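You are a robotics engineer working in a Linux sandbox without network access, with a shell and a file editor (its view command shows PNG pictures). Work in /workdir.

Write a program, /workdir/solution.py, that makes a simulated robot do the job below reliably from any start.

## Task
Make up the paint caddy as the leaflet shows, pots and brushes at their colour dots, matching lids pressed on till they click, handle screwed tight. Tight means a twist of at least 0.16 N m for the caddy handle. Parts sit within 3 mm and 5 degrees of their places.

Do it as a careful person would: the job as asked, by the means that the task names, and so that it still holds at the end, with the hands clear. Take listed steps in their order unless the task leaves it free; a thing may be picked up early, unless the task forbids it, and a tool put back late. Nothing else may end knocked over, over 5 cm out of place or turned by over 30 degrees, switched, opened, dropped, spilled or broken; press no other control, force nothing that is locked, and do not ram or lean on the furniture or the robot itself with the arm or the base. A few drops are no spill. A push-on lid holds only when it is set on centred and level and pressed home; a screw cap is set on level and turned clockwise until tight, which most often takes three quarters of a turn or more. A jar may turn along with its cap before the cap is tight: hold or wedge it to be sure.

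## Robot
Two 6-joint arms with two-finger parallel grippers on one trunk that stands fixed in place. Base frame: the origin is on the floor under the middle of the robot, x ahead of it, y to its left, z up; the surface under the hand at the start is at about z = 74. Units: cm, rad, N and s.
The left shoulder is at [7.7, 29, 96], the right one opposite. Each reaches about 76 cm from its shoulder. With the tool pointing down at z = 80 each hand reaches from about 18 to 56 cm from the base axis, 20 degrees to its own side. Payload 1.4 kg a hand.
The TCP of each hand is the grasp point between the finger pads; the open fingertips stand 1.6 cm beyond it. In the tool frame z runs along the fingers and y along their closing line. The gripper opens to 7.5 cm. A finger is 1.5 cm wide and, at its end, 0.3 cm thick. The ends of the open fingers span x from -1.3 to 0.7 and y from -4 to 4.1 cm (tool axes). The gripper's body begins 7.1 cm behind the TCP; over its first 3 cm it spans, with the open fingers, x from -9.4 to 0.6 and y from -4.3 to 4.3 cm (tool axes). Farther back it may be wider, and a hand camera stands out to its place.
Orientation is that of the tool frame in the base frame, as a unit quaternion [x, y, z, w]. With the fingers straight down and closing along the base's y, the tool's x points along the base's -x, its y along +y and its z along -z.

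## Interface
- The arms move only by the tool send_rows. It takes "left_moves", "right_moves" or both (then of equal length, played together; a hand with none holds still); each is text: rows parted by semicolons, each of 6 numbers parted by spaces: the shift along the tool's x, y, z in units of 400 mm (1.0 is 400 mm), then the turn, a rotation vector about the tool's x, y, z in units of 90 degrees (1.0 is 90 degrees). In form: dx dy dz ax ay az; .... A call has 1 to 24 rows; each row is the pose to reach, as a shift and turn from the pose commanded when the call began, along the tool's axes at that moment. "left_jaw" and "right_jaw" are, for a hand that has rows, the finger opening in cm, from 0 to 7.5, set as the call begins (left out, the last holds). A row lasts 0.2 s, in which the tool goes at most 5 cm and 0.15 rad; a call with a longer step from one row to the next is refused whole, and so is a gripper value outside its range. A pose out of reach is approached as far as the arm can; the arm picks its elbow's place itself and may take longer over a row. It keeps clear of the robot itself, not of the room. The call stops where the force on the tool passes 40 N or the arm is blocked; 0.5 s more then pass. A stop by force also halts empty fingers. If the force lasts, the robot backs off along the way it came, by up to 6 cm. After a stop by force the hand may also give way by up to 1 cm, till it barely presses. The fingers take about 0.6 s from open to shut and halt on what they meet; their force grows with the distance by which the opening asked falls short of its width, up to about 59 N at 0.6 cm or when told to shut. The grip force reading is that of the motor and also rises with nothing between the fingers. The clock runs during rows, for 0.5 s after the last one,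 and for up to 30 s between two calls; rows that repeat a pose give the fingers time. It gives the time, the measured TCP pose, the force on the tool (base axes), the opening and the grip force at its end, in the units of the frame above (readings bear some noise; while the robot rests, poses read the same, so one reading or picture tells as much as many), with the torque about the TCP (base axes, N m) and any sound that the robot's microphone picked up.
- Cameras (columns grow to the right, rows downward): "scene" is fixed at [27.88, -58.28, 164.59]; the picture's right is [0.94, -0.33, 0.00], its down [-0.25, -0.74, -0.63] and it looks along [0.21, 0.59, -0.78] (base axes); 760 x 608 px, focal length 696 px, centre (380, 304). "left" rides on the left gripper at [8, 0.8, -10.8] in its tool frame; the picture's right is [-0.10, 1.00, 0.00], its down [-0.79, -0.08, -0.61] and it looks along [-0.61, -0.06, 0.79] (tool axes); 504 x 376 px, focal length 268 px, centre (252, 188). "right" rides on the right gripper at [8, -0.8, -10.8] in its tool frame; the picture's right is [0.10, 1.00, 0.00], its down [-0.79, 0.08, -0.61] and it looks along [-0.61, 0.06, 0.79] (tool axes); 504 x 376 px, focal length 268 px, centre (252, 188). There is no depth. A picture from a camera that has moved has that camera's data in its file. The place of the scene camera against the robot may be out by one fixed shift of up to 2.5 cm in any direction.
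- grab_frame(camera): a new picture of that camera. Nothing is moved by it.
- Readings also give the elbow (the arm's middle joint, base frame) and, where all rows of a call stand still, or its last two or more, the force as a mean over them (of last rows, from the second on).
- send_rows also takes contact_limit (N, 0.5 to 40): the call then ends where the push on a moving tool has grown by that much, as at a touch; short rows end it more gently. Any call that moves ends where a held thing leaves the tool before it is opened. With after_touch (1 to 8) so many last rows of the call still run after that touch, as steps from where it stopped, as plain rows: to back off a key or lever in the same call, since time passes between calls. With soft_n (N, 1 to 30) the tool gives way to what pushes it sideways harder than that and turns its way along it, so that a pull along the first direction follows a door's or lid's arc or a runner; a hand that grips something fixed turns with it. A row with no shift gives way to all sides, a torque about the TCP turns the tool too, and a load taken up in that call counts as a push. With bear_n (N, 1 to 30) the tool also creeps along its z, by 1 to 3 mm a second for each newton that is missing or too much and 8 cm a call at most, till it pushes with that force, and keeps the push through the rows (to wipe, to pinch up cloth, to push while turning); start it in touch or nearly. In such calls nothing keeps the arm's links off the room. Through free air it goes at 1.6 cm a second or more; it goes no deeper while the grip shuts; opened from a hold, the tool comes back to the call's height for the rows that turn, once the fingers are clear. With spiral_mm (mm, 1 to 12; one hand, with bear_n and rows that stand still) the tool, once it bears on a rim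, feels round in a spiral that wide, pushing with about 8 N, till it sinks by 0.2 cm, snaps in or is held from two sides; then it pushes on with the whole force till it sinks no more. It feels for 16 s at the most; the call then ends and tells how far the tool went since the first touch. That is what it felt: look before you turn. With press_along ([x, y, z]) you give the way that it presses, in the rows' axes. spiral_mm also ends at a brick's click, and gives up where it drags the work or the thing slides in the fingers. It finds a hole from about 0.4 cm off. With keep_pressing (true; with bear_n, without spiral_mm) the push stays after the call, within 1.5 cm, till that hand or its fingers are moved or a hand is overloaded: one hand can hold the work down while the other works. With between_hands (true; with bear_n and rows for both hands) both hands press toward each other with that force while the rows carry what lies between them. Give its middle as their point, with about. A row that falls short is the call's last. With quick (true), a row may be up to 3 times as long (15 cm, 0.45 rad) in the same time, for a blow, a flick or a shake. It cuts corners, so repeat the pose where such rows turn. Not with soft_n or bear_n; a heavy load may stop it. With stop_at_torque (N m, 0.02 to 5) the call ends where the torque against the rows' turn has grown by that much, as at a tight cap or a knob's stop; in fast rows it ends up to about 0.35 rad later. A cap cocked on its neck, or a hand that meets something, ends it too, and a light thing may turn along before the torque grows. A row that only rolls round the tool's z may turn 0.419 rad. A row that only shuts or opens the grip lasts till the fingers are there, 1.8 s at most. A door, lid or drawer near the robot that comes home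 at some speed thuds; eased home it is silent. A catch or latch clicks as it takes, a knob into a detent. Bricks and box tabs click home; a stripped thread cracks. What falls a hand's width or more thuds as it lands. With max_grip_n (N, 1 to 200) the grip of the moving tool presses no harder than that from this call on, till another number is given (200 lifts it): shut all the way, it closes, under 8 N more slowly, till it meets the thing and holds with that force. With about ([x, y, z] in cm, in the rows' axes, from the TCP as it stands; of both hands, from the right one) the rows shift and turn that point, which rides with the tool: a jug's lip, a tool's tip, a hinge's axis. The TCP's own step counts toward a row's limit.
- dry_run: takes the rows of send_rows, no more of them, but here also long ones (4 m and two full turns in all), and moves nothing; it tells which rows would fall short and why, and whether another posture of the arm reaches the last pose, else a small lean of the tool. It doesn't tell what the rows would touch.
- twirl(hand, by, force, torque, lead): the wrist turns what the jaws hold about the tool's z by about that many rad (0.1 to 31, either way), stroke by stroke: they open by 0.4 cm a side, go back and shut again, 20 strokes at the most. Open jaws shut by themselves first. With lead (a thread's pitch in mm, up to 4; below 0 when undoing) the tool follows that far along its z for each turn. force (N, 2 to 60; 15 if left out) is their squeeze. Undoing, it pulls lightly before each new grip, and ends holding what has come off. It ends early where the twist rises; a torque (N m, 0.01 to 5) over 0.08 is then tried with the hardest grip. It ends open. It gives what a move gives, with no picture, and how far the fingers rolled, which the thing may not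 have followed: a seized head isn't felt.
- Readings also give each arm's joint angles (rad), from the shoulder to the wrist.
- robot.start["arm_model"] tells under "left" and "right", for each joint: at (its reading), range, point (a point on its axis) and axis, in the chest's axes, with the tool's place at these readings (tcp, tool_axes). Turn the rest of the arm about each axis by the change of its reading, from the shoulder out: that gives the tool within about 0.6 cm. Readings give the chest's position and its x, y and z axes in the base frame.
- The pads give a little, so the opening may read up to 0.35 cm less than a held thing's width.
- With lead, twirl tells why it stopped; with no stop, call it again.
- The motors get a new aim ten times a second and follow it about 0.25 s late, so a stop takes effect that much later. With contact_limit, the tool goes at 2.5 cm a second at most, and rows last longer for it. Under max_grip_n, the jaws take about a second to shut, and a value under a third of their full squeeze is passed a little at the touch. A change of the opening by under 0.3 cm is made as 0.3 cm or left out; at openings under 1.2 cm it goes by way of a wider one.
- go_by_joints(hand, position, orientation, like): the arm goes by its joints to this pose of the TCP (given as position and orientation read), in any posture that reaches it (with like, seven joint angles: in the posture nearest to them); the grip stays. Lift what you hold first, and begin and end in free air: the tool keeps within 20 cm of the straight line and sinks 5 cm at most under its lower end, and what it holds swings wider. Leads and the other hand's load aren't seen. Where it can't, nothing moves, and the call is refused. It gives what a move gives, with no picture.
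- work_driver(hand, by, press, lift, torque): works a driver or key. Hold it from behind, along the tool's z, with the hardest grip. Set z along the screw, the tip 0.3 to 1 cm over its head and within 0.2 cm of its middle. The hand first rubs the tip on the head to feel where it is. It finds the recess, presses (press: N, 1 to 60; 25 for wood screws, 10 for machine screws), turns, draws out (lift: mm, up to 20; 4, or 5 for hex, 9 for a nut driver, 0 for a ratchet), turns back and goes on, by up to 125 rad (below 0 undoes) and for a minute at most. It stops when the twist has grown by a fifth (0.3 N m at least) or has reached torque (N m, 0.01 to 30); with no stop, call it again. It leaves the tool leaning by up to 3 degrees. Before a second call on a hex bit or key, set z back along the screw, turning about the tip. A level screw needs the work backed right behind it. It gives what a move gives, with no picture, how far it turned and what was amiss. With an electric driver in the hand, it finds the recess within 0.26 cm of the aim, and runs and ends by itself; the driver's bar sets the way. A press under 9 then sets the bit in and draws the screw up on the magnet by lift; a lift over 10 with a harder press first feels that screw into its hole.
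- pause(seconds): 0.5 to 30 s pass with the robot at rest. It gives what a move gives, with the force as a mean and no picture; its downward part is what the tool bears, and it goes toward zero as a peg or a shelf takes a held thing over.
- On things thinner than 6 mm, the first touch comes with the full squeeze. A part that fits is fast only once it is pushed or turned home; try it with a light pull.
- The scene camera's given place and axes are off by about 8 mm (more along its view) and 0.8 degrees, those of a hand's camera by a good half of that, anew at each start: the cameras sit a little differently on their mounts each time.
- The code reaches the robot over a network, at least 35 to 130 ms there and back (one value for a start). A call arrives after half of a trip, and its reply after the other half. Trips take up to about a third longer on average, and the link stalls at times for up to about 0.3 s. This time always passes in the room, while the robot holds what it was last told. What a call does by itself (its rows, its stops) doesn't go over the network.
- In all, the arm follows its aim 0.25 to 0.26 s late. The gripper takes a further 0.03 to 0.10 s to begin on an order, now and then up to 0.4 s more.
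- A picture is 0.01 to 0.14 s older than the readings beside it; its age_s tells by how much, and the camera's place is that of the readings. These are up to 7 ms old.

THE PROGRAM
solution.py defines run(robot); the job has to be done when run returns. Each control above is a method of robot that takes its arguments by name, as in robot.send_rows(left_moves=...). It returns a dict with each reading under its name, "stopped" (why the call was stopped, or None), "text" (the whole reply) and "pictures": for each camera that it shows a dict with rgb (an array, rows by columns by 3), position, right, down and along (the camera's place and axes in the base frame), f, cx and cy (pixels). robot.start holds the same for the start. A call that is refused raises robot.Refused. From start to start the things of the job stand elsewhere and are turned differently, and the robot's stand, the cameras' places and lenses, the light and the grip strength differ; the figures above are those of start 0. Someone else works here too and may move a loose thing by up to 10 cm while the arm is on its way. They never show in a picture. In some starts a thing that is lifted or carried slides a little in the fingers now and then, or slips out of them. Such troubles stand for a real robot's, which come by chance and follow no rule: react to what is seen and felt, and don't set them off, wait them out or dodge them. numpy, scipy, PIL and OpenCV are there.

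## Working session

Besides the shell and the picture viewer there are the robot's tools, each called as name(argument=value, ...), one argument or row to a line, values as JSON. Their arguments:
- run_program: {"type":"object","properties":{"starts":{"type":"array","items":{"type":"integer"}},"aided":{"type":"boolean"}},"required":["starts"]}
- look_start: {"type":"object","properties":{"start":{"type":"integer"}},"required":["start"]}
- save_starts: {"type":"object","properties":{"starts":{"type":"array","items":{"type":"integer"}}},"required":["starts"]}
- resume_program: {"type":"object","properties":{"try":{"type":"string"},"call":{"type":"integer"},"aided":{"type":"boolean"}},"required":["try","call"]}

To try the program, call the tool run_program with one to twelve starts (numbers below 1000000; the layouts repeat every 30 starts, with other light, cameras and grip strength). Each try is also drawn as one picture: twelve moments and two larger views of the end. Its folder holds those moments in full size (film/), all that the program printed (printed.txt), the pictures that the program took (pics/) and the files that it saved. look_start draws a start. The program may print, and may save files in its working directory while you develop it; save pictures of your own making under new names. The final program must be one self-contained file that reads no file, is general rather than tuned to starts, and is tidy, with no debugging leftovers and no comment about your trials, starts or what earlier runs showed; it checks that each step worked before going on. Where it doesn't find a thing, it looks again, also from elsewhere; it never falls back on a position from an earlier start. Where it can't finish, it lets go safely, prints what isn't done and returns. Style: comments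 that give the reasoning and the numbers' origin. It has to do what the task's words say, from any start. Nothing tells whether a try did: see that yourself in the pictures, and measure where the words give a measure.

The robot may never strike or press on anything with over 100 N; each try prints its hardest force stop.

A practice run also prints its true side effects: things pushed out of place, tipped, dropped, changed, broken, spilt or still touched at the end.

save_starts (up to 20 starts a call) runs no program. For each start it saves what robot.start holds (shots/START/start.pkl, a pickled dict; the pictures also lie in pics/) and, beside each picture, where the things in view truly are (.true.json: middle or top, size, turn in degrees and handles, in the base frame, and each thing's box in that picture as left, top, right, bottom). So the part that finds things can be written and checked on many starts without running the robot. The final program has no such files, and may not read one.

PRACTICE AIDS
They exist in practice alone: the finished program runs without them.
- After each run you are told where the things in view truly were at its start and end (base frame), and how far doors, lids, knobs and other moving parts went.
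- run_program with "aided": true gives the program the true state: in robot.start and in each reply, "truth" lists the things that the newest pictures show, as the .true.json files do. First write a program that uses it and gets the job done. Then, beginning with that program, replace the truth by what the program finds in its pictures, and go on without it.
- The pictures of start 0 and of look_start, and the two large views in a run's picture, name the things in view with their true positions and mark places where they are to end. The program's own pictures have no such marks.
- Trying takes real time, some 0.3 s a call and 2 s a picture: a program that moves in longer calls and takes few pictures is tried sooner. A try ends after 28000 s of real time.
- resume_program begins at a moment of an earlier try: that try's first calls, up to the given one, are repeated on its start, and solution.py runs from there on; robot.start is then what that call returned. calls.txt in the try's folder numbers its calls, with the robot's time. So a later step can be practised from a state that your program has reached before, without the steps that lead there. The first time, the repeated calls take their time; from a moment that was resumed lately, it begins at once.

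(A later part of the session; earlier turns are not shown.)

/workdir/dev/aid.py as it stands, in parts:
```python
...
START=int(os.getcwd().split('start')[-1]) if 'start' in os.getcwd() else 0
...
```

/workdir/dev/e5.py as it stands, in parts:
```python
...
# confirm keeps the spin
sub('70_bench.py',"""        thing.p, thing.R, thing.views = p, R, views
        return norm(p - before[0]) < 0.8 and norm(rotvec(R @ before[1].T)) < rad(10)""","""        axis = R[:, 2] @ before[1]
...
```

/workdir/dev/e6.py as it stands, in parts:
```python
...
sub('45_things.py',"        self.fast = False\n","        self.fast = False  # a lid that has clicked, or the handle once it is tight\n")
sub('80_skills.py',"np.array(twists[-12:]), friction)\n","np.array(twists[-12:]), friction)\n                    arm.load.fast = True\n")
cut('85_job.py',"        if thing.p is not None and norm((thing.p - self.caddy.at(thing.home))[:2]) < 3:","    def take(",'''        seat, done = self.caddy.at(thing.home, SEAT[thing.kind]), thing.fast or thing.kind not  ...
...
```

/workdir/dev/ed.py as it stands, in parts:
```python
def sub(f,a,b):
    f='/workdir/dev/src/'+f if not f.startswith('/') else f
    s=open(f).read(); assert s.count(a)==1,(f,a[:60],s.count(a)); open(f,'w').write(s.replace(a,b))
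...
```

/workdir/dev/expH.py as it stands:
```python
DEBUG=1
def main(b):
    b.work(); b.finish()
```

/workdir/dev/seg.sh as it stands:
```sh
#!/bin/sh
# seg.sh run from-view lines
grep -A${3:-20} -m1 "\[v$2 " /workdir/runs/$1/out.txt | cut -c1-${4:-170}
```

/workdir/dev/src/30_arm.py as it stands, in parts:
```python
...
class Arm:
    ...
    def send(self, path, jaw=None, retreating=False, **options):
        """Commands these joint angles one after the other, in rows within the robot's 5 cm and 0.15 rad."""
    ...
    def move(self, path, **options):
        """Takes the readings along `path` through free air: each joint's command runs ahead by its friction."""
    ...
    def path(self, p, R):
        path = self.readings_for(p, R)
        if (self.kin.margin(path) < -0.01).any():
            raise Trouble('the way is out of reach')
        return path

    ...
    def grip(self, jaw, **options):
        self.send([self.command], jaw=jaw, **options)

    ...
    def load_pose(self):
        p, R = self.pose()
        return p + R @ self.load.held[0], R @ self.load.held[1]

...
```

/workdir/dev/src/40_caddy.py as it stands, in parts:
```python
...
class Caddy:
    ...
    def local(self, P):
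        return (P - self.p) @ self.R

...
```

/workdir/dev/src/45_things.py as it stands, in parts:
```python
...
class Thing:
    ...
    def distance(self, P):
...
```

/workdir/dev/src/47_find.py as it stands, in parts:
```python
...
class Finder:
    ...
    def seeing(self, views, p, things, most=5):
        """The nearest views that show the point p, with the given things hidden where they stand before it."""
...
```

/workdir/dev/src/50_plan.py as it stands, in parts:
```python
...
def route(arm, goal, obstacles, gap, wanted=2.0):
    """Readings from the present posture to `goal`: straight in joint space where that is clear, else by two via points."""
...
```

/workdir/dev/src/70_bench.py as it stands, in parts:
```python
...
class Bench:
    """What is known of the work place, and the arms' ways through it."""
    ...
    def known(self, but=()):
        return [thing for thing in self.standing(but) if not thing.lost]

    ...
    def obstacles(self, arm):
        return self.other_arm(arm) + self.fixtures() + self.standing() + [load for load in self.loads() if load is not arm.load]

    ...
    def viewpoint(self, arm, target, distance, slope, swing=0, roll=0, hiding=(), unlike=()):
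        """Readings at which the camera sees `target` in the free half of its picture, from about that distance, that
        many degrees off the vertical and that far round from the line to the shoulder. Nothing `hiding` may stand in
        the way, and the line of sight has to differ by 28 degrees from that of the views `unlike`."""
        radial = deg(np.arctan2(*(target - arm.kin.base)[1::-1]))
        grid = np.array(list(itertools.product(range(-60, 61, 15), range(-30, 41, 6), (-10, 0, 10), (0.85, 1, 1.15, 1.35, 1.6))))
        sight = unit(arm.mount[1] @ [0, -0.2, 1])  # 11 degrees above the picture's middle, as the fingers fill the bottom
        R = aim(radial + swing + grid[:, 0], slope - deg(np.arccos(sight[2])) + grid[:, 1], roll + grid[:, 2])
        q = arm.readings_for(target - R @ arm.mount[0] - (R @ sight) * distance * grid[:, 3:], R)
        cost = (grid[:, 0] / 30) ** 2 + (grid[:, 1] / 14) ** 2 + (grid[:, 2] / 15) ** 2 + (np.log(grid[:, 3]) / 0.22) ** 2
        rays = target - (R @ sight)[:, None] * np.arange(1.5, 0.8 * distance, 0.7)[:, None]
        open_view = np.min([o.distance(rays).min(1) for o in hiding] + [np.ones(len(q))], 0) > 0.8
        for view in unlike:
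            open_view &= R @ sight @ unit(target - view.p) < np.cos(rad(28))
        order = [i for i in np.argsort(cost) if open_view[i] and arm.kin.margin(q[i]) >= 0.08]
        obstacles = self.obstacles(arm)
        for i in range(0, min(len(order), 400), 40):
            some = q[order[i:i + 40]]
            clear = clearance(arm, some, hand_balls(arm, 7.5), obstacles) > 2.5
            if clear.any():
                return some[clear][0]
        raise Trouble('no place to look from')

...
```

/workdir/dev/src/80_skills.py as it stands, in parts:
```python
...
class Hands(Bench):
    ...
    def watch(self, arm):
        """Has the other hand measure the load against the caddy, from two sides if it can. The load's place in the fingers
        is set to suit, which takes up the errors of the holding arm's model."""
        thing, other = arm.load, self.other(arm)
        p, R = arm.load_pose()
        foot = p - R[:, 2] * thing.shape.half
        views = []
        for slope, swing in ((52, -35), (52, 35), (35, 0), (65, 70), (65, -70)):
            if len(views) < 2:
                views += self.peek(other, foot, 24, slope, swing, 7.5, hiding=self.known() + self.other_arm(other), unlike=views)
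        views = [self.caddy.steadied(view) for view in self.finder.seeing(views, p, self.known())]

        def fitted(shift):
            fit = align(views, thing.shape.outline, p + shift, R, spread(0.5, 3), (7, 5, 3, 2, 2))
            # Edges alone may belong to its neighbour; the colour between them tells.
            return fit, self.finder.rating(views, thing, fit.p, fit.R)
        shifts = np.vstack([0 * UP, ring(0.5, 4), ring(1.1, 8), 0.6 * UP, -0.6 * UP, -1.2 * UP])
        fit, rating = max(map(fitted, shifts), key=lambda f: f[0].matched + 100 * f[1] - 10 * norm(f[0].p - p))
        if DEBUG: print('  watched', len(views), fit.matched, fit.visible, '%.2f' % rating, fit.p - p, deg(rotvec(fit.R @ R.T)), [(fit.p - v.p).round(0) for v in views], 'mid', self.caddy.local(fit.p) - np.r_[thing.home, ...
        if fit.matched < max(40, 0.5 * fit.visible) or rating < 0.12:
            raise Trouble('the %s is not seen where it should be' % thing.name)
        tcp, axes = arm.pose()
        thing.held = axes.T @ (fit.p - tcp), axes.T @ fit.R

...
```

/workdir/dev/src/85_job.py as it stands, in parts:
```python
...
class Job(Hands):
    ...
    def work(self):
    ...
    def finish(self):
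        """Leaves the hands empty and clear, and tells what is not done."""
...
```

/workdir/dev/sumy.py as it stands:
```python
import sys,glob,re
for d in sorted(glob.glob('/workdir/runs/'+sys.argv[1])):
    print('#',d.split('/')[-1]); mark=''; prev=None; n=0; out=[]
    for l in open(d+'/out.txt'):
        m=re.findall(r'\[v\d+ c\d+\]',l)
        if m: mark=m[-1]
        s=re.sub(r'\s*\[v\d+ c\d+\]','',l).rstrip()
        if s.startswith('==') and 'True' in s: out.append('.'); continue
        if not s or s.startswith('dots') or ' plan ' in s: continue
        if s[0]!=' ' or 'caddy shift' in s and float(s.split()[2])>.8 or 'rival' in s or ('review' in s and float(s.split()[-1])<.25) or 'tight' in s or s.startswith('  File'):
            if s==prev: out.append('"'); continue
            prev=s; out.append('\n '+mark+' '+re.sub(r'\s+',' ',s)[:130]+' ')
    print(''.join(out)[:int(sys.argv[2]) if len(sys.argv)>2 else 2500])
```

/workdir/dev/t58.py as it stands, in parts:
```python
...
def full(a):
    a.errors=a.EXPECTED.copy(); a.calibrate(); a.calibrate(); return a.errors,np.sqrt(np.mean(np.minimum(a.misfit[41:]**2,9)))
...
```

run_program(
  starts=[134,140],
  aided=true,
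)

```text
start 134: the program ran to its end; ended at 1916 s after 1109 calls; force stops 0; side effects: none; picture: runs/024_start134/film.png
truly, at the start (base frame, cm): white paint pot middle [54.7, 38.0, 77.0], turned -90.0 degrees; yellow paint pot middle [38.7, 28.5, 75.8], turned 90.0 degrees; red paint pot middle [36.4, 47.3, 76.1], turned -149.0 degrees; blue paint pot middle [54.7, 30.0, 77.0], turned -90.0 degrees; green paint pot middle [25.0, 25.4, 76.1], turned -8.0 degrees; black paint pot middle [50.9, 45.1, 77.0], turned 115.0 degrees; orange paintbrush middle [61.2, -16.0, 83.3], turned -90.0 degrees; purple paintbrush middle [61.2, -12.0, 83.3], turned -90.0 degrees; teal paintbrush middle [61.2, -20.0, 83.3], turned -90.0 degrees; rinse beaker middle [67.5, -26.3, 78.2], turned -54.0 degrees; white pot lid middle [34.4, -12.9, 74.5], turned -11.0 degrees; yellow pot lid middle [54.2, -12.0, 75.4], turned -90.0 degrees; red pot lid middle [37.3, -27.5, 74.5], turned -116.0 degrees; blue pot lid middle [54.2, -28.0, 75.4], turned -90.0 degrees; green pot lid middle [46.7, -12.0, 75.4], turned -90.0 degrees; black pot lid middle [52.9, -19.3, 75.4], turned -28.0 degrees
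truly, at the end (base frame, cm): white paint pot middle [58.9, 19.9, 78.4], turned -100.0 degrees; yellow paint pot middle [58.9, 13.5, 78.4], turned 40.0 degrees; red paint pot middle [58.9, 7.3, 78.4], turned 166.0 degrees; blue paint pot middle [50.5, 20.1, 78.4], turned -102.0 degrees; green paint pot middle [50.5, 13.5, 78.4], turned -32.0 degrees; black paint pot middle [50.5, 7.3, 78.4], turned 81.0 degrees; orange paintbrush middle [59.9, 2.6, 84.0], turned -50.0 degrees; purple paintbrush middle [59.9, -0.2, 84.0], turned -56.0 degrees; teal paintbrush middle [59.9, -3.0, 84.0], turned -40.0 degrees; rinse beaker middle [51.1, -0.5, 79.6], turned -47.0 degrees; white pot lid middle [58.9, 19.9, 80.5], turned 36.0 degrees; yellow pot lid middle [58.9, 13.5, 80.5], turned -68.0 degrees; red pot lid middle [58.9, 7.3, 80.5], turned -89.0 degrees; blue pot lid middle [50.5, 20.1, 80.5], turned -41.0 degrees; green pot lid middle [50.5, 13.5, 80.5], turned -58.0 degrees; black pot lid middle [50.5, 7.3, 80.5], turned -1.0 degrees

start 140: the program ran to its end; ended at 1668 s after 950 calls; force stops 0; side effects: none; picture: runs/024_start140/film.png
truly, at the start (base frame, cm): white paint pot middle [53.4, 35.8, 77.0], turned 101.0 degrees; yellow paint pot middle [44.1, 27.1, 77.0], turned -33.0 degrees; red paint pot middle [39.4, 48.0, 75.8], turned -94.0 degrees; blue paint pot middle [54.7, 30.0, 77.0], turned -90.0 degrees; green paint pot middle [30.7, 21.9, 76.1], turned -122.0 degrees; black paint pot middle [57.0, 56.7, 75.8], turned -4.0 degrees; orange paintbrush middle [61.2, -16.0, 83.3], turned -90.0 degrees; purple paintbrush middle [61.2, -12.0, 83.3], turned -90.0 degrees; teal paintbrush middle [61.2, -20.0, 83.3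], turned -90.0 degrees; rinse beaker middle [70.0, -27.8, 78.2], turned 49.0 degrees; white pot lid middle [47.6, -16.2, 75.4], turned 177.0 degrees; yellow pot lid middle [55.4, -10.5, 75.4], turned -159.0 degrees; red pot lid middle [28.2, -15.9, 74.5], turned -14.0 degrees; blue pot lid middle [51.9, -29.3, 75.4], turned -70.0 degrees; green pot lid middle [31.3, -6.1, 74.5], turned -171.0 degrees; black pot lid middle [54.2, -20.0, 75.4], turned -90.0 degrees
truly, at the end (base frame, cm): white paint pot middle [59.0, 19.8, 78.4], turned 88.0 degrees; yellow paint pot middle [58.9, 13.4, 78.4], turned -45.0 degrees; red paint pot middle [59.0, 7.0, 78.4], turned 79.0 degrees; blue paint pot middle [50.6, 19.9, 78.4], turned -97.0 degrees; green paint pot middle [50.6, 13.3, 78.4], turned -103.0 degrees; black paint pot middle [50.6, 7.1, 78.4], turned -41.0 degrees; orange paintbrush middle [60.0, 2.4, 84.0], turned -49.0 degrees; purple paintbrush middle [60.0, -0.4, 84.0], turned -38.0 degrees; teal paintbrush middle [60.0, -3.2, 84.0], turned -17.0 degrees; rinse beaker middle [51.1, -0.6, 79.6], turned 86.0 degrees; white pot lid middle [59.0, 19.8, 80.5], turned -147.0 degrees; yellow pot lid middle [58.9, 13.4, 80.5], turned -162.0 degrees; red pot lid middle [59.0, 7.0, 80.5], turned 30.0 degrees; blue pot lid middle [50.6, 19.9, 80.5], turned -24.0 degrees; green pot lid middle [50.6, 13.3, 80.5], turned -122.0 degrees; black pot lid middle [50.6, 7.1, 80.5], turned -67.0 degrees
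```

```bash
cd /workdir/dev; python sumy.py '024*' 1800; for s in 134 140; do grep -A16 INJECT ../runs/024_start$s/out.txt | cut -c1-160; grep watched ../runs/024_start$s/out.txt | sed 's/.*watched//' | cut -c1-40; done
```

```text
# 024_start134
.
 [v31 c127]  rival 0.89 0.81 [-0. -0.05 0.05] [-0. 1. -0.02] 
 [v32 c131]  review green pot 0.18 
 [v32 c131] search green pot .............
 [v98 c563] the purple brush is not seen where it should be """.
 [v123 c688] the teal brush is not seen where it should be """".
 [v159 c884] INJECT slip 
 [v159 c884] the fingers have slipped off the handle 
 [v165 c952]  tight 1250.0 [0.02 0. 0.02 0.06 0.05 0.02 0. 0.03 0.03 0.31 0.29 0.48] 0.09 .
 [v170 c1108] The caddy is made up. 
# 024_start140

 [v27 c102]  rival 0.92 0.82 [0.01 0.01 0.04] [-0.87 -0.5 -0. ] ....
 [v55 c283] the green pot did not go into its well ...........
 [v107 c634] the teal brush is not seen where it should be .
 [v122 c725] INJECT slip 
 [v122 c725] the fingers have slipped off the handle 
 [v128 c790]  tight 1330.0 [0. 0.04 0.04 0.14 0.21 0.25 0.27 0.04 0.26 0.31 0.26 0.44] 0.09 .
 [v133 c949] The caddy is made up. 
INJECT slip
the fingers have slipped off the handle
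  [v160 c933]  [v161 c936]  in place? brown handle 178 190 0.32 [0.02 0.01 0.38] [ 0.01 -0.    1.  ]
brown handle plan 3.1 left 4.1 40 350 1 None
  [v162 c939]  confirm 0.71 [-0.24  0.06  0.1 ] [-0.19 -0.04 -2.59]
  at [ 0.03 -0.06  0.12] gap 3.03 41.2
  [v163 c946]  held 124 141 [-0.07  0.01  0.06] [-0.1 -0.1  0.1]
  [v164 c949]  [v165 c952]  watched 2 114 114 0.62 [ 0.16  0.05 -0.11] [ 0.25  0.35 -0.02] [array([-1., 32., -3.]), array([ 12.,  29., -18.])] mid [0.05 0.11 5.
  range [ 47.5 -65. ]
  turn 65.0 [0 0 0 0]
  turn 175.0 [0.06 0.04 0.01 0.02]
  turn 285.0 [0.06 0.   0.01 0.  ]
  turn 395.0 [ 0.02 -0.01  0.04  0.05]
  turn 505.0 [0.03 0.01 0.03 0.04]
  turn 615.0 [0.02 0.04 0.01 0.05]
  turn 725.0 [ 0.02  0.02 -0.04  0.  ]
  turn 835.0 [0.01 0.04 0.04 0.04]
 1 54 54 0.64 [ 0.42  0.11 -0.3 ] [ 0.78
 0 0 0 0.00 [0. 0. 0.] [0. 0. 0.] [] mid
 0 0 0 0.00 [0. 0. 0.] [0. 0. 0.] [] mid
 0 0 0 0.00 [0. 0. 0.] [0. 0. 0.] [] mid
 0 0 0 0.00 [0. 0. 0.] [0. 0. 0.] [] mid
 2 89 89 0.67 [ 0.01  0.12 -0.51] [ 3.44
 0 0 0 0.00 [0. 0. 0.] [0. 0. 0.] [] mid
 0 0 0 0.00 [0. 0. 0.] [0. 0. 0.] [] mid
 0 0 0 0.00 [0. 0. 0.] [0. 0. 0.] [] mid
 0 0 0 0.00 [0. 0. 0.] [0. 0. 0.] [] mid
 1 18 18 0.54 [-0.08  0.46 -0.01] [ 2.27
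 2 79 81 0.71 [-0.04 -0.15 -0.47] [ 4.62
 2 111 125 0.47 [ 0.08 -0.11 -0.16] [ 1.
 2 99 116 0.53 [-0.08  0.17  0.54] [-0.2
 2 105 112 0.39 [ 0.11 -0.27 -0.23] [-0.
 2 114 114 0.62 [ 0.16  0.05 -0.11] [ 0.
INJECT slip
the fingers have slipped off the handle
  [v123 c770]  [v124 c773]  in place? brown handle 178 191 0.29 [0.02 0.   0.37] [ 0. -0.  1.]
brown handle plan 3.1 left 4.1 40 350 1 None
  [v125 c776]  confirm 0.68 [-0.1   0.03  0.08] [-0.27 -0.04 -4.78]
  at [0.05 0.02 0.31] gap 3.01 44.7
  [v126 c784]  held 121 135 [-0.05 -0.01  0.02] [-0.2  0.4 -0.3]
  [v127 c787]  [v128 c790]  watched 2 125 125 0.63 [ 0.05  0.02 -0.07] [0.37 0.32 0.05] [array([-1., 31., -2.]), array([ 11.,  27., -18.])] mid [0.02 0.04 5.76]
  range [ 62.5 -65. ]
  turn 65.0 [0 0 0 0]
  turn 190.0 [0.05 0.08 0.04 0.01]
  turn 315.0 [ 0.04  0.06  0.05 -0.01]
  turn 440.0 [0.05 0.05 0.03 0.  ]
  turn 565.0 [0.03 0.02 0.03 0.04]
  turn 690.0 [0.04 0.04 0.06 0.03]
  turn 815.0 [0.03 0.06 0.03 0.04]
  turn 940.0 [0.03 0.04 0.07 0.04]
 1 56 56 0.65 [0.46 0.72 0.11] [-0.96 -0
 2 105 105 0.57 [0.1  0.24 0.1 ] [ 0.09 
 1 39 39 0.61 [ 0.3   0.17 -0.38] [ 0.34
 2 90 91 0.73 [0.02 0.67 0.22] [ 1.82 -0
 2 106 121 0.48 [0.14 0.16 0.04] [ 2.89 
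 2 100 113 0.40 [-0.03  0.04  0.08] [-0.
 2 125 125 0.63 [ 0.05  0.02 -0.07] [0.3
```

```bash
cd /workdir/dev; python - <<'E'
from ed import *
sub('80_skills.py',"for view in self.finder.seeing(views, p, self.known())]","for view in self.finder.seeing(views, foot, self.known())]")
sub('70_bench.py',"""        open_view = np.min([o.distance(rays).min(1) for o in hiding] + [np.ones(len(q))], 0) > 0.8
""","""        room = np.min([o.distance(rays).min(1) for o in hiding] + [np.full(len(q), 1.2)], 0)
        cost, open_view = cost + ((1.2 - room) / 0.5) ** 2, room > 0.4
""")
E
./seg.sh 024_start140 53 14 | cut -c1-150; ./seg.sh 024_start134 31 8 | cut -c1-150
cat > expJ.py <<'E'
DEBUG=1
RNG=np.random.default_rng(START); DROPS=[0]; SEEN=set()
_travel=Bench.travel
def travel_(self,arm,goal,jaw=None):
    th=arm.load
    if th and th.name not in SEEN and DROPS[0]<4:
        SEEN.add(th.name)
        if RNG.random()<{'pot':.2,'lid':.2,'brush':.3}.get(th.kind,.45):
            DROPS[0]+=1; path=route(arm,goal,self.obstacles(arm),arm.gap); k=int(RNG.random()**1.3*len(path))
            if k: arm.move(path[:k])
            print('INJECT drop',th.name,self.caddy.local(arm.load_pose()[0]))
            arm.grip(arm.gap+1.2); arm.send([arm.command]*3); arm.grip(0)
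            return arm.move(path[k:])
    return _travel(self,arm,goal,jaw)
Bench.travel=travel_
def main(b):
    b.work(); b.finish()
E
./build.sh aid.py expH.py
```

```text
  [v53 c273]  confirm 0.49 [ 0.14 -0.14 -0.06] [ 0.53  0.04 -3.34]
  at [ 0.1   0.06 -0.01] gap 3.44 33.1
  [v54 c280]  held 74 79 [ 0.12 -0.03 -0.1 ] [-0.5  0.1  0.2]
  [v55 c283]  held 39 75 [-0.02  0.04 -0.5 ] [-0.2  1.9  0.2]
  over [-0.2   0.02  0.43] [-0.2 -8.9 -0.2]
  in [ 0.04 -0.02 -0.09] [-0.2 -1.  -0.2]
the green pot did not go into its well
  [v56 c296]  held 47 83 [ 0.1  -0.02  0.84] [ 1.2 -1.7 -0.6]
  [v57 c300]  held 74 102 [ 0.63 -0.01  1.28] [-0.5  6.7  0.4]
  over [0.28 0.01 0.13] [-0.1 -9.7  0.1]
  in [-0.08 -0.05 -2.01] [-0.1 -0.5  0.1]
  [v58 c310]  in place? green pot 63 97 0.42 [ 0.08  0.03 -0.05] [0.06 0.02 1.  ]
    TRUE [0.1 0.1 0. ] tilt 0 yaw -99.0 [76.3, 80.5]
== green pot True clock 545
blue pot plan 3.2 left 0.7 20 0 1 None
  [v31 c127]  confirm 0.77 [-0.05  0.06  0.11] [0.93 0.1  0.16]
  rival 0.89 0.81 [-0.   -0.05  0.05] [-0.    1.   -0.02]
yellow pot plan 7.4 left 0.7 55 70 1 None
  [v32 c131]  review green pot 0.18
  confirm 0.89 [-0.02  0.03 -0.07] [1.13 1.68 0.22]
search green pot
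  [v33 c135]  [v34 c138]  found green pot 0.56 [-20.11  13.95  -2.49] [-0.  0.  1.]
yellow pot plan 9.8 left 0.7 -40 250 2 (array([39., 18., 76.]), array([0., 0., 1.]))
  [v35 c142]  confirm 0.51 [-0.21  0.11  0.07] [ 4.04 -0.95 -9.45]
2222 ../solution.py
```

run_program(
  starts=[142,143,144,145,146,147,148,149,153,154],
  aided=true,
)

```text
start 142: the program ran to its end; ended at 1381 s after 774 calls; force stops 0; side effects: none; picture: runs/025_start142/film.png
truly, at the start (base frame, cm): white paint pot middle [55.0, 30.3, 77.0], turned -5.0 degrees; yellow paint pot middle [47.3, 23.7, 77.0], turned 40.0 degrees; red paint pot middle [42.0, 40.0, 76.5], turned 33.0 degrees; blue paint pot middle [54.7, 25.0, 77.0], turned -90.0 degrees; green paint pot middle [46.7, 33.0, 77.0], turned -90.0 degrees; black paint pot middle [51.2, 40.1, 77.0], turned 89.0 degrees; orange paintbrush middle [61.2, -21.0, 83.3], turned -90.0 degrees; purple paintbrush middle [61.2, -17.0, 83.3], turned -90.0 degrees; teal paintbrush middle [61.2, -25.0, 83.3], turned -90.0 degrees; rinse beaker middle [68.1, -32.3, 78.2], turned 21.0 degrees; white pot lid middle [44.6, -26.6, 75.4], turned 113.0 degrees; yellow pot lid middle [54.2, -17.0, 75.4], turned -90.0 degrees; red pot lid middle [44.8, -36.0, 75.4], turned -101.0 degrees; blue pot lid middle [52.4, -37.7, 75.4], turned -115.0 degrees; green pot lid middle [43.1, -18.7, 75.2], turned -90.0 degrees; black pot lid middle [53.3, -22.8, 75.4], turned -111.0 degrees
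truly, at the end (base frame, cm): white paint pot middle [59.0, 14.7, 78.4], turned -69.0 degrees; yellow paint pot middle [59.0, 8.4, 78.4], turned 29.0 degrees; red paint pot middle [59.0, 1.9, 78.4], turned -17.0 degrees; blue paint pot middle [50.6, 14.8, 78.4], turned -106.0 degrees; green paint pot middle [50.6, 8.3, 78.4], turned -124.0 degrees; black paint pot middle [50.6, 2.0, 78.4], turned 33.0 degrees; orange paintbrush middle [60.0, -2.6, 84.0], turned -51.0 degrees; purple paintbrush middle [60.0, -5.5, 84.0], turned -31.0 degrees; teal paintbrush middle [60.0, -8.3, 84.0], turned -13.0 degrees; rinse beaker middle [51.2, -5.6, 79.6], turned 44.0 degrees; white pot lid middle [59.0, 14.7, 80.5], turned 149.0 degrees; yellow pot lid middle [59.0, 8.4, 80.5], turned -94.0 degrees; red pot lid middle [59.0, 1.9, 80.5], turned -65.0 degrees; blue pot lid middle [50.6, 14.8, 80.5], turned -60.0 degrees; green pot lid middle [50.6, 8.3, 80.5], turned -105.0 degrees; black pot lid middle [50.6, 2.0, 80.5], turned -78.0 degrees

start 143: the program ran to its end; ended at 1276 s after 744 calls; force stops 0; side effects: none; picture: runs/025_start143/film.png
truly, at the start (base frame, cm): white paint pot middle [54.7, 38.0, 77.0], turned -90.0 degrees; yellow paint pot middle [24.9, 20.9, 76.1], turned 10.0 degrees; red paint pot middle [37.2, 43.5, 76.1], turned 68.0 degrees; blue paint pot middle [48.6, 31.9, 77.0], turned -83.0 degrees; green paint pot middle [46.7, 38.0, 77.0], turned -90.0 degrees; black paint pot middle [55.7, 49.8, 77.0], turned -108.0 degrees; orange paintbrush middle [61.2, -16.0, 83.3], turned -90.0 degrees; purple paintbrush middle [61.2, -12.0, 83.3], turned -90.0 degrees; teal paintbrush middle [61.2, -20.0, 83.3],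 turned -90.0 degrees; rinse beaker middle [71.0, -22.8, 78.2], turned 18.0 degrees; white pot lid middle [29.4, -16.5, 74.5], turned 37.0 degrees; yellow pot lid middle [54.2, -10.6, 75.4], turned 57.0 degrees; red pot lid middle [46.5, -35.5, 75.3], turned 43.0 degrees; blue pot lid middle [55.4, -35.6, 75.2], turned 153.0 degrees; green pot lid middle [32.3, -7.2, 74.5], turned -153.0 degrees; black pot lid middle [50.9, -18.5, 75.4], turned -93.0 degrees
truly, at the end (base frame, cm): white paint pot middle [58.9, 19.8, 78.4], turned -101.0 degrees; yellow paint pot middle [58.9, 13.4, 78.4], turned 68.0 degrees; red paint pot middle [58.9, 7.1, 78.4], turned 19.0 degrees; blue paint pot middle [50.5, 20.0, 78.4], turned -102.0 degrees; green paint pot middle [50.5, 13.4, 78.4], turned -119.0 degrees; black paint pot middle [50.5, 7.1, 78.4], turned -162.0 degrees; orange paintbrush middle [60.0, 2.5, 84.0], turned -54.0 degrees; purple paintbrush middle [59.9, -0.3, 84.0], turned -43.0 degrees; teal paintbrush middle [59.9, -3.1, 84.0], turned -20.0 degrees; rinse beaker middle [51.1, -0.6, 79.6], turned 8.0 degrees; white pot lid middle [58.9, 19.8, 80.5], turned 92.0 degrees; yellow pot lid middle [58.9, 13.4, 80.5], turned 65.0 degrees; red pot lid middle [58.9, 7.1, 80.5], turned 160.0 degrees; blue pot lid middle [50.5, 20.0, 80.5], turned -76.0 degrees; green pot lid middle [50.5, 13.4, 80.5], turned -121.0 degrees; black pot lid middle [50.5, 7.1, 80.5], turned -69.0 degrees

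start 144: the program ran to its end; ended at 1316 s after 762 calls; force stops 0; side effects: none; picture: runs/025_start144/film.png
truly, at the start (base frame, cm): white paint pot middle [48.9, 38.3, 77.0], turned -7.0 degrees; yellow paint pot middle [45.7, 26.5, 77.0], turned -101.0 degrees; red paint pot middle [37.9, 42.5, 76.1], turned -17.0 degrees; blue paint pot middle [52.4, 32.0, 77.0], turned -100.0 degrees; green paint pot middle [28.7, 27.9, 76.1], turned 68.0 degrees; black paint pot middle [52.8, 49.4, 77.0], turned -148.0 degrees; orange paintbrush middle [61.2, -16.0, 83.3], turned -90.0 degrees; purple paintbrush middle [61.2, -12.0, 83.3], turned -90.0 degrees; teal paintbrush middle [61.2, -20.0, 83.3], turned -90.0 degrees; rinse beaker middle [68.5, -34.3, 78.2], turned -113.0 degrees; white pot lid middle [46.7, -20.0, 75.4], turned -90.0 degrees; yellow pot lid middle [54.2, -12.0, 75.4], turned -90.0 degrees; green pot lid middle [38.2, -8.7, 74.5], turned -160.0 degrees; black pot lid middle [54.2, -20.0, 75.4], turned -90.0 degrees; caddy handle middle [62.0, 44.3, 76.2], turned 129.0 degrees
truly, at the end (base frame, cm): white paint pot middle [59.0, 19.9, 78.4], turned -33.0 degrees; yellow paint pot middle [59.0, 13.3, 78.4], turned -124.0 degrees; red paint pot middle [59.0, 7.1, 78.4], turned -60.0 degrees; blue paint pot middle [50.6, 19.9, 78.4], turned -124.0 degrees; green paint pot middle [50.6, 13.3, 78.4], turned 99.0 degrees; black paint pot middle [50.6, 7.1, 78.4], turned 168.0 degrees; orange paintbrush middle [60.0, 2.4, 84.0], turned -49.0 degrees; purple paintbrush middle [60.0, -0.5, 84.0], turned -30.0 degrees; teal paintbrush middle [59.9, -3.3, 84.0], turned -29.0 degrees; rinse beaker middle [51.2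, -0.7, 79.6], turned -82.0 degrees; white pot lid middle [59.0, 19.9, 80.5], turned -52.0 degrees; yellow pot lid middle [59.0, 13.3, 80.5], turned -68.0 degrees; red pot lid middle [59.0, 7.1, 80.5], turned -39.0 degrees; blue pot lid middle [50.6, 19.9, 80.5], turned 156.0 degrees; green pot lid middle [50.6, 13.3, 80.5], turned -133.0 degrees; black pot lid middle [50.6, 7.1, 80.5], turned -61.0 degrees

start 145: the program ran to its end; ended at 1321 s after 786 calls; force stops 0; side effects: none; picture: runs/025_start145/film.png
truly, at the start (base frame, cm): white paint pot middle [54.7, 43.0, 77.0], turned -90.0 degrees; yellow paint pot middle [46.7, 35.0, 77.0], turned -90.0 degrees; red paint pot middle [27.8, 43.8, 76.1], turned 102.0 degrees; blue paint pot middle [54.7, 35.0, 77.0], turned -90.0 degrees; green paint pot middle [46.7, 43.0, 77.0], turned -90.0 degrees; black paint pot middle [48.6, 56.8, 77.0], turned -180.0 degrees; orange paintbrush middle [61.2, -11.0, 83.3], turned -90.0 degrees; purple paintbrush middle [61.2, -7.0, 83.3], turned -90.0 degrees; teal paintbrush middle [61.2, -15.0, 83.3], turned -90.0 degrees; rinse beaker middle [62.2, -20.5, 78.2], turned 41.0 degrees; white pot lid middle [45.9, -17.8, 75.4], turned -122.0 degrees; yellow pot lid middle [53.4, -7.9, 75.4], turned -145.0 degrees; red pot lid middle [46.3, -25.4, 75.4], turned 110.0 degrees; blue pot lid middle [55.1, -28.5, 75.4], turned -163.0 degrees; green pot lid middle [45.7, -10.3, 75.4], turned 103.0 degrees; black pot lid middle [54.2, -15.0, 75.4], turned -90.0 degrees
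truly, at the end (base frame, cm): white paint pot middle [59.1, 24.7, 78.4], turned -106.0 degrees; yellow paint pot middle [59.1, 18.2, 78.4], turned -103.0 degrees; red paint pot middle [59.1, 12.0, 78.4], turned 10.0 degrees; blue paint pot middle [50.7, 24.6, 78.4], turned -100.0 degrees; green paint pot middle [50.7, 18.2, 78.4], turned -119.0 degrees; black paint pot middle [50.7, 12.0, 78.4], turned 130.0 degrees; orange paintbrush middle [60.0, 7.3, 84.0], turned -51.0 degrees; purple paintbrush middle [60.1, 4.5, 84.0], turned -50.0 degrees; teal paintbrush middle [60.1, 1.8, 84.0], turned -30.0 degrees; rinse beaker middle [51.2, 4.3, 79.6], turned 30.0 degrees; white pot lid middle [59.1, 24.7, 80.5], turned -72.0 degrees; yellow pot lid middle [59.1, 18.2, 80.5], turned -122.0 degrees; red pot lid middle [59.1, 12.0, 80.5], turned 143.0 degrees; blue pot lid middle [50.7, 24.6, 80.5], turned -73.0 degrees; green pot lid middle [50.7, 18.2, 80.5], turned 133.0 degrees; black pot lid middle [50.7, 12.0, 80.5], turned -69.0 degrees

start 146: the program ran to its end; ended at 2278 s after 1336 calls; force stops 1, the hardest at 40 N; side effects: none; picture: runs/025_start146/film.png
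truly, at the start (base frame, cm): white paint pot middle [54.7, 38.0, 77.0], turned -90.0 degrees; yellow paint pot middle [35.6, 24.2, 76.1], turned -25.0 degrees; red paint pot middle [38.9, 48.2, 75.8], turned 95.0 degrees; blue paint pot middle [50.5, 29.2, 77.0], turned 60.0 degrees; green paint pot middle [37.5, 35.3, 76.1], turned 82.0 degrees; black paint pot middle [55.9, 50.8, 77.0], turned 68.0 degrees; orange paintbrush middle [61.2, -16.0, 83.3], turned -90.0 degrees; purple paintbrush middle [61.2, -12.0, 83.3], turned -90.0 degrees; teal paintbrush middle [61.2, -20.0, 83.3], turned -90.0 degrees; rinse beaker middle [64.8, -31.0, 78.2], turned -144.0 degrees; white pot lid middle [29.1, -10.5, 74.5], turned -27.0 degrees; yellow pot lid middle [54.7, -9.3, 75.4], turned 99.0 degrees; red pot lid middle [39.3, -30.2, 74.5], turned 166.0 degrees; blue pot lid middle [55.1, -28.7, 75.4], turned -91.0 degrees; green pot lid middle [37.6, -13.5, 74.5], turned 106.0 degrees; black pot lid middle [51.6, -18.5, 75.4], turned 101.0 degrees
truly, at the end (base frame, cm): white paint pot middle [57.8, 20.5, 78.4], turned -115.0 degrees; yellow paint pot middle [57.5, 14.1, 78.4], turned -34.0 degrees; red paint pot middle [57.1, 7.8, 78.4], turned 95.0 degrees; blue paint pot middle [49.4, 20.9, 78.4], turned 52.0 degrees; green paint pot middle [49.1, 14.6, 78.4], turned 49.0 degrees; black paint pot middle [48.7, 8.3, 78.4], turned 44.0 degrees; orange paintbrush middle [57.9, 3.1, 84.0], turned -51.0 degrees; purple paintbrush middle [57.7, 0.4, 84.0], turned -45.0 degrees; teal paintbrush middle [57.6, -2.5, 84.0], turned -24.0 degrees; rinse beaker middle [49.1, 0.5, 79.6], turned -123.0 degrees; white pot lid middle [57.8, 20.5, 80.5], turned 19.0 degrees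; yellow pot lid middle [57.5, 14.1, 80.5], turned 80.0 degrees; red pot lid middle [57.1, 7.8, 80.5], turned -145.0 degrees; blue pot lid middle [49.4, 20.9, 80.5], turned -58.0 degrees; green pot lid middle [49.1, 14.6, 80.5], turned 143.0 degrees; black pot lid middle [48.7, 8.3, 80.5], turned 127.0 degrees

start 147: the program ran to its end; ended at 1526 s after 889 calls; force stops 0; side effects: none; picture: runs/025_start147/film.png
truly, at the start (base frame, cm): white paint pot middle [52.2, 39.8, 77.0], turned -140.0 degrees; yellow paint pot middle [43.9, 32.8, 77.0], turned 122.0 degrees; red paint pot middle [39.6, 49.9, 75.8], turned 92.0 degrees; blue paint pot middle [52.8, 28.1, 77.0], turned 89.0 degrees; green paint pot middle [34.9, 33.4, 76.1], turned 121.0 degrees; black paint pot middle [53.1, 57.7, 75.8], turned 2.0 degrees; orange paintbrush middle [61.2, -16.0, 83.3], turned -90.0 degrees; purple paintbrush middle [61.2, -12.0, 83.3], turned -90.0 degrees; teal paintbrush middle [61.2, -20.0, 83.3], turned -90.0 degrees; rinse beaker middle [61.1, -25.5, 78.2], turned -178.0 degrees; white pot lid middle [32.2, -18.6, 74.5], turned 140.0 degrees; yellow pot lid middle [54.2, -12.0, 75.4], turned -90.0 degrees; red pot lid middle [42.3, -27.1, 75.1], turned -82.0 degrees; blue pot lid middle [52.4, -31.4, 75.4], turned -64.0 degrees; green pot lid middle [36.3, -10.6, 74.5], turned -126.0 degrees; black pot lid middle [54.2, -20.0, 75.4], turned -90.0 degrees
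truly, at the end (base frame, cm): white paint pot middle [59.0, 19.8, 78.4], turned -160.0 degrees; yellow paint pot middle [58.9, 13.3, 78.4], turned 92.0 degrees; red paint pot middle [59.0, 6.9, 78.4], turned -120.0 degrees; blue paint pot middle [50.5, 19.8, 78.4], turned 76.0 degrees; green paint pot middle [50.6, 13.4, 78.4], turned 97.0 degrees; black paint pot middle [50.6, 7.1, 78.4], turned -45.0 degrees; orange paintbrush middle [60.0, 2.4, 84.0], turned -49.0 degrees; purple paintbrush middle [60.0, -0.4, 84.0], turned -31.0 degrees; teal paintbrush middle [60.0, -3.2, 84.0], turned -15.0 degrees; rinse beaker middle [51.1, -0.7, 79.6], turned 175.0 degrees; white pot lid middle [59.0, 19.8, 80.5], turned -167.0 degrees; yellow pot lid middle [58.9, 13.3, 80.5], turned -67.0 degrees; red pot lid middle [59.0, 6.9, 80.5], turned -60.0 degrees; blue pot lid middle [50.5, 19.8, 80.5], turned -13.0 degrees; green pot lid middle [50.6, 13.4, 80.5], turned -94.0 degrees; black pot lid middle [50.6, 7.1, 80.5], turned -59.0 degrees

start 148: the program ran to its end; ended at 1335 s after 790 calls; force stops 0; side effects: none; picture: runs/025_start148/film.png
truly, at the start (base frame, cm): white paint pot middle [53.6, 32.3, 77.0], turned -175.0 degrees; yellow paint pot middle [44.9, 23.3, 77.0], turned -13.0 degrees; red paint pot middle [45.3, 38.5, 77.0], turned 122.0 degrees; blue paint pot middle [54.7, 25.0, 77.0], turned -90.0 degrees; green paint pot middle [44.2, 29.1, 77.0], turned -11.0 degrees; black paint pot middle [51.3, 46.2, 77.0], turned -96.0 degrees; orange paintbrush middle [61.2, -21.0, 83.3], turned -90.0 degrees; purple paintbrush middle [61.2, -17.0, 83.3], turned -90.0 degrees; teal paintbrush middle [61.2, -25.0, 83.3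], turned -90.0 degrees; rinse beaker middle [65.4, -37.9, 78.2], turned 55.0 degrees; white pot lid middle [42.9, -27.2, 75.2], turned 3.0 degrees; yellow pot lid middle [54.2, -17.0, 75.4], turned -90.0 degrees; red pot lid middle [42.1, -34.0, 75.0], turned 52.0 degrees; blue pot lid middle [49.3, -33.1, 75.4], turned -139.0 degrees; green pot lid middle [39.8, -2.9, 74.5], turned 82.0 degrees; black pot lid middle [49.2, -24.0, 75.4], turned -130.0 degrees
truly, at the end (base frame, cm): white paint pot middle [58.9, 14.8, 78.4], turned 161.0 degrees; yellow paint pot middle [58.9, 8.5, 78.4], turned 9.0 degrees; red paint pot middle [59.0, 2.1, 78.4], turned 78.0 degrees; blue paint pot middle [50.6, 14.9, 78.4], turned -97.0 degrees; green paint pot middle [50.6, 8.4, 78.4], turned -37.0 degrees; black paint pot middle [50.6, 2.1, 78.4], turned -149.0 degrees; orange paintbrush middle [60.0, -2.6, 84.0], turned -51.0 degrees; purple paintbrush middle [60.0, -5.4, 84.0], turned -22.0 degrees; teal paintbrush middle [60.0, -8.2, 84.0], turned -10.0 degrees; rinse beaker middle [51.1, -5.7, 79.6], turned 93.0 degrees; white pot lid middle [58.9, 14.8, 80.5], turned 48.0 degrees; yellow pot lid middle [58.9, 8.5, 80.5], turned -91.0 degrees; red pot lid middle [59.0, 2.1, 80.5], turned 114.0 degrees; blue pot lid middle [50.6, 14.9, 80.5], turned -95.0 degrees; green pot lid middle [50.6, 8.4, 80.5], turned 101.0 degrees; black pot lid middle [50.6, 2.1, 80.5], turned -103.0 degrees

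start 149: the program ran to its end; ended at 1344 s after 807 calls; force stops 0; side effects: none; picture: runs/025_start149/film.png
truly, at the start (base frame, cm): white paint pot middle [55.0, 45.1, 77.0], turned -85.0 degrees; yellow paint pot middle [34.0, 22.4, 76.1], turned 110.0 degrees; red paint pot middle [39.2, 59.3, 75.8], turned 85.0 degrees; blue paint pot middle [54.7, 40.0, 77.0], turned -90.0 degrees; green paint pot middle [44.6, 42.5, 77.0], turned 63.0 degrees; black paint pot middle [51.5, 50.4, 77.0], turned 170.0 degrees; orange paintbrush middle [61.2, -6.0, 83.3], turned -90.0 degrees; purple paintbrush middle [61.2, -2.0, 83.3], turned -90.0 degrees; teal paintbrush middle [61.2, -10.0, 83.3], turned -90.0 degrees; rinse beaker middle [62.0, -16.2, 78.2], turned 74.0 degrees; yellow pot lid middle [52.6, -2.6, 75.4], turned -112.0 degrees; red pot lid middle [30.9, -18.2, 74.5], turned 134.0 degrees; green pot lid middle [46.7, -2.0, 75.4], turned -90.0 degrees; black pot lid middle [49.2, -9.5, 75.4], turned -32.0 degrees; caddy handle middle [60.3, 43.2, 76.2], turned -105.0 degrees
truly, at the end (base frame, cm): white paint pot middle [59.0, 29.8, 78.4], turned -148.0 degrees; yellow paint pot middle [58.9, 23.4, 78.4], turned 117.0 degrees; red paint pot middle [58.9, 16.9, 78.4], turned -130.0 degrees; blue paint pot middle [50.6, 29.9, 78.4], turned -101.0 degrees; green paint pot middle [50.6, 23.5, 78.4], turned 36.0 degrees; black paint pot middle [50.6, 17.0, 78.4], turned 124.0 degrees; orange paintbrush middle [60.0, 12.4, 84.0], turned -50.0 degrees; purple paintbrush middle [59.9, 9.6, 84.0], turned -45.0 degrees; teal paintbrush middle [59.9, 6.8, 84.0], turned -43.0 degrees; rinse beaker middle [51.1, 9.4, 79.6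], turned 63.0 degrees; white pot lid middle [59.0, 29.8, 80.5], turned 67.0 degrees; yellow pot lid middle [58.9, 23.4, 80.5], turned -95.0 degrees; red pot lid middle [58.9, 16.9, 80.5], turned -176.0 degrees; blue pot lid middle [50.6, 29.9, 80.5], turned -14.0 degrees; green pot lid middle [50.6, 23.5, 80.5], turned -68.0 degrees; black pot lid middle [50.6, 17.0, 80.5], turned -12.0 degrees

start 153: the program ran to its end; ended at 1622 s after 945 calls; force stops 0; side effects: none; picture: runs/025_start153/film.png
truly, at the start (base frame, cm): white paint pot middle [50.7, 36.5, 77.0], turned -5.0 degrees; yellow paint pot middle [39.5, 26.5, 75.8], turned -86.0 degrees; red paint pot middle [36.0, 46.9, 76.1], turned 99.0 degrees; blue paint pot middle [51.2, 30.6, 77.0], turned 21.0 degrees; green paint pot middle [42.0, 36.9, 76.5], turned -125.0 degrees; black paint pot middle [54.0, 44.7, 77.0], turned 111.0 degrees; orange paintbrush middle [61.2, -16.0, 83.3], turned -90.0 degrees; purple paintbrush middle [61.2, -12.0, 83.3], turned -90.0 degrees; teal paintbrush middle [61.2, -20.0, 83.3], turned -90.0 degrees; rinse beaker middle [66.9, -13.8, 78.2], turned -12.0 degrees; white pot lid middle [35.7, -8.0, 74.5], turned 128.0 degrees; yellow pot lid middle [54.2, -12.0, 75.4], turned -90.0 degrees; red pot lid middle [27.9, -24.9, 74.5], turned -93.0 degrees; blue pot lid middle [53.4, -32.7, 75.4], turned -49.0 degrees; green pot lid middle [43.0, -14.1, 75.2], turned 33.0 degrees; black pot lid middle [50.7, -19.1, 75.4], turned 119.0 degrees
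truly, at the end (base frame, cm): white paint pot middle [58.9, 19.7, 78.4], turned -60.0 degrees; yellow paint pot middle [58.9, 13.4, 78.4], turned 14.0 degrees; red paint pot middle [58.9, 7.0, 78.4], turned 38.0 degrees; blue paint pot middle [50.5, 19.8, 78.4], turned 11.0 degrees; green paint pot middle [50.6, 13.3, 78.4], turned -146.0 degrees; black paint pot middle [50.6, 7.1, 78.4], turned 59.0 degrees; orange paintbrush middle [59.9, 2.4, 84.0], turned -50.0 degrees; purple paintbrush middle [60.0, -0.4, 84.0], turned -30.0 degrees; teal paintbrush middle [60.0, -3.3, 84.0], turned -25.0 degrees; rinse beaker middle [51.1, -0.7, 79.6], turned 42.0 degrees; white pot lid middle [58.9, 19.7, 80.5], turned 171.0 degrees; yellow pot lid middle [58.9, 13.4, 80.5], turned -58.0 degrees; red pot lid middle [58.9, 7.0, 80.5], turned -43.0 degrees; blue pot lid middle [50.5, 19.8, 80.5], turned 6.0 degrees; green pot lid middle [50.6, 13.3, 80.5], turned 28.0 degrees; black pot lid middle [50.6, 7.1, 80.5], turned 145.0 degrees

start 154: the program ran to its end; ended at 1518 s after 852 calls; force stops 0; side effects: none; picture: runs/025_start154/film.png
truly, at the start (base frame, cm): white paint pot middle [53.4, 26.1, 77.0], turned 105.0 degrees; yellow paint pot middle [44.7, 21.9, 77.0], turned -151.0 degrees; red paint pot middle [48.3, 40.4, 77.0], turned 38.0 degrees; blue paint pot middle [54.7, 20.0, 77.0], turned -90.0 degrees; green paint pot middle [35.4, 25.0, 76.1], turned -23.0 degrees; black paint pot middle [54.9, 47.7, 75.8], turned 176.0 degrees; orange paintbrush middle [61.2, -26.0, 83.3], turned -90.0 degrees; purple paintbrush middle [61.2, -22.0, 83.3], turned -90.0 degrees; teal paintbrush middle [61.2, -30.0, 83.3], turned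 -90.0 degrees; rinse beaker middle [66.3, -36.4, 78.2], turned -135.0 degrees; white pot lid middle [46.3, -26.8, 75.4], turned -164.0 degrees; yellow pot lid middle [53.9, -23.7, 75.4], turned -82.0 degrees; red pot lid middle [34.6, -41.7, 74.5], turned 72.0 degrees; blue pot lid middle [54.2, -38.0, 75.4], turned -90.0 degrees; green pot lid middle [35.0, -4.4, 74.5], turned -74.0 degrees; black pot lid middle [52.9, -30.7, 75.4], turned 8.0 degrees
truly, at the end (base frame, cm): white paint pot middle [58.9, 9.9, 78.4], turned 77.0 degrees; yellow paint pot middle [58.8, 3.5, 78.4], turned -167.0 degrees; red paint pot middle [59.0, -2.9, 78.4], turned -11.0 degrees; blue paint pot middle [50.6, 9.9, 78.4], turned -97.0 degrees; green paint pot middle [50.6, 3.4, 78.4], turned -45.0 degrees; black paint pot middle [50.6, -2.9, 78.4], turned 112.0 degrees; orange paintbrush middle [60.0, -7.5, 84.0], turned -50.0 degrees; purple paintbrush middle [60.0, -10.3, 84.0], turned -13.0 degrees; teal paintbrush middle [60.0, -13.1, 84.0], turned -17.0 degrees; rinse beaker middle [51.1, -10.6, 79.6], turned -140.0 degrees; white pot lid middle [58.9, 9.9, 80.5], turned -136.0 degrees; yellow pot lid middle [58.8, 3.5, 80.5], turned -58.0 degrees; red pot lid middle [59.0, -2.9, 80.5], turned 136.0 degrees; blue pot lid middle [50.6, 9.9, 80.5], turned -41.0 degrees; green pot lid middle [50.6, 3.4, 80.5], turned -49.0 degrees; black pot lid middle [50.6, -2.9, 80.5], turned 32.0 degrees
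```

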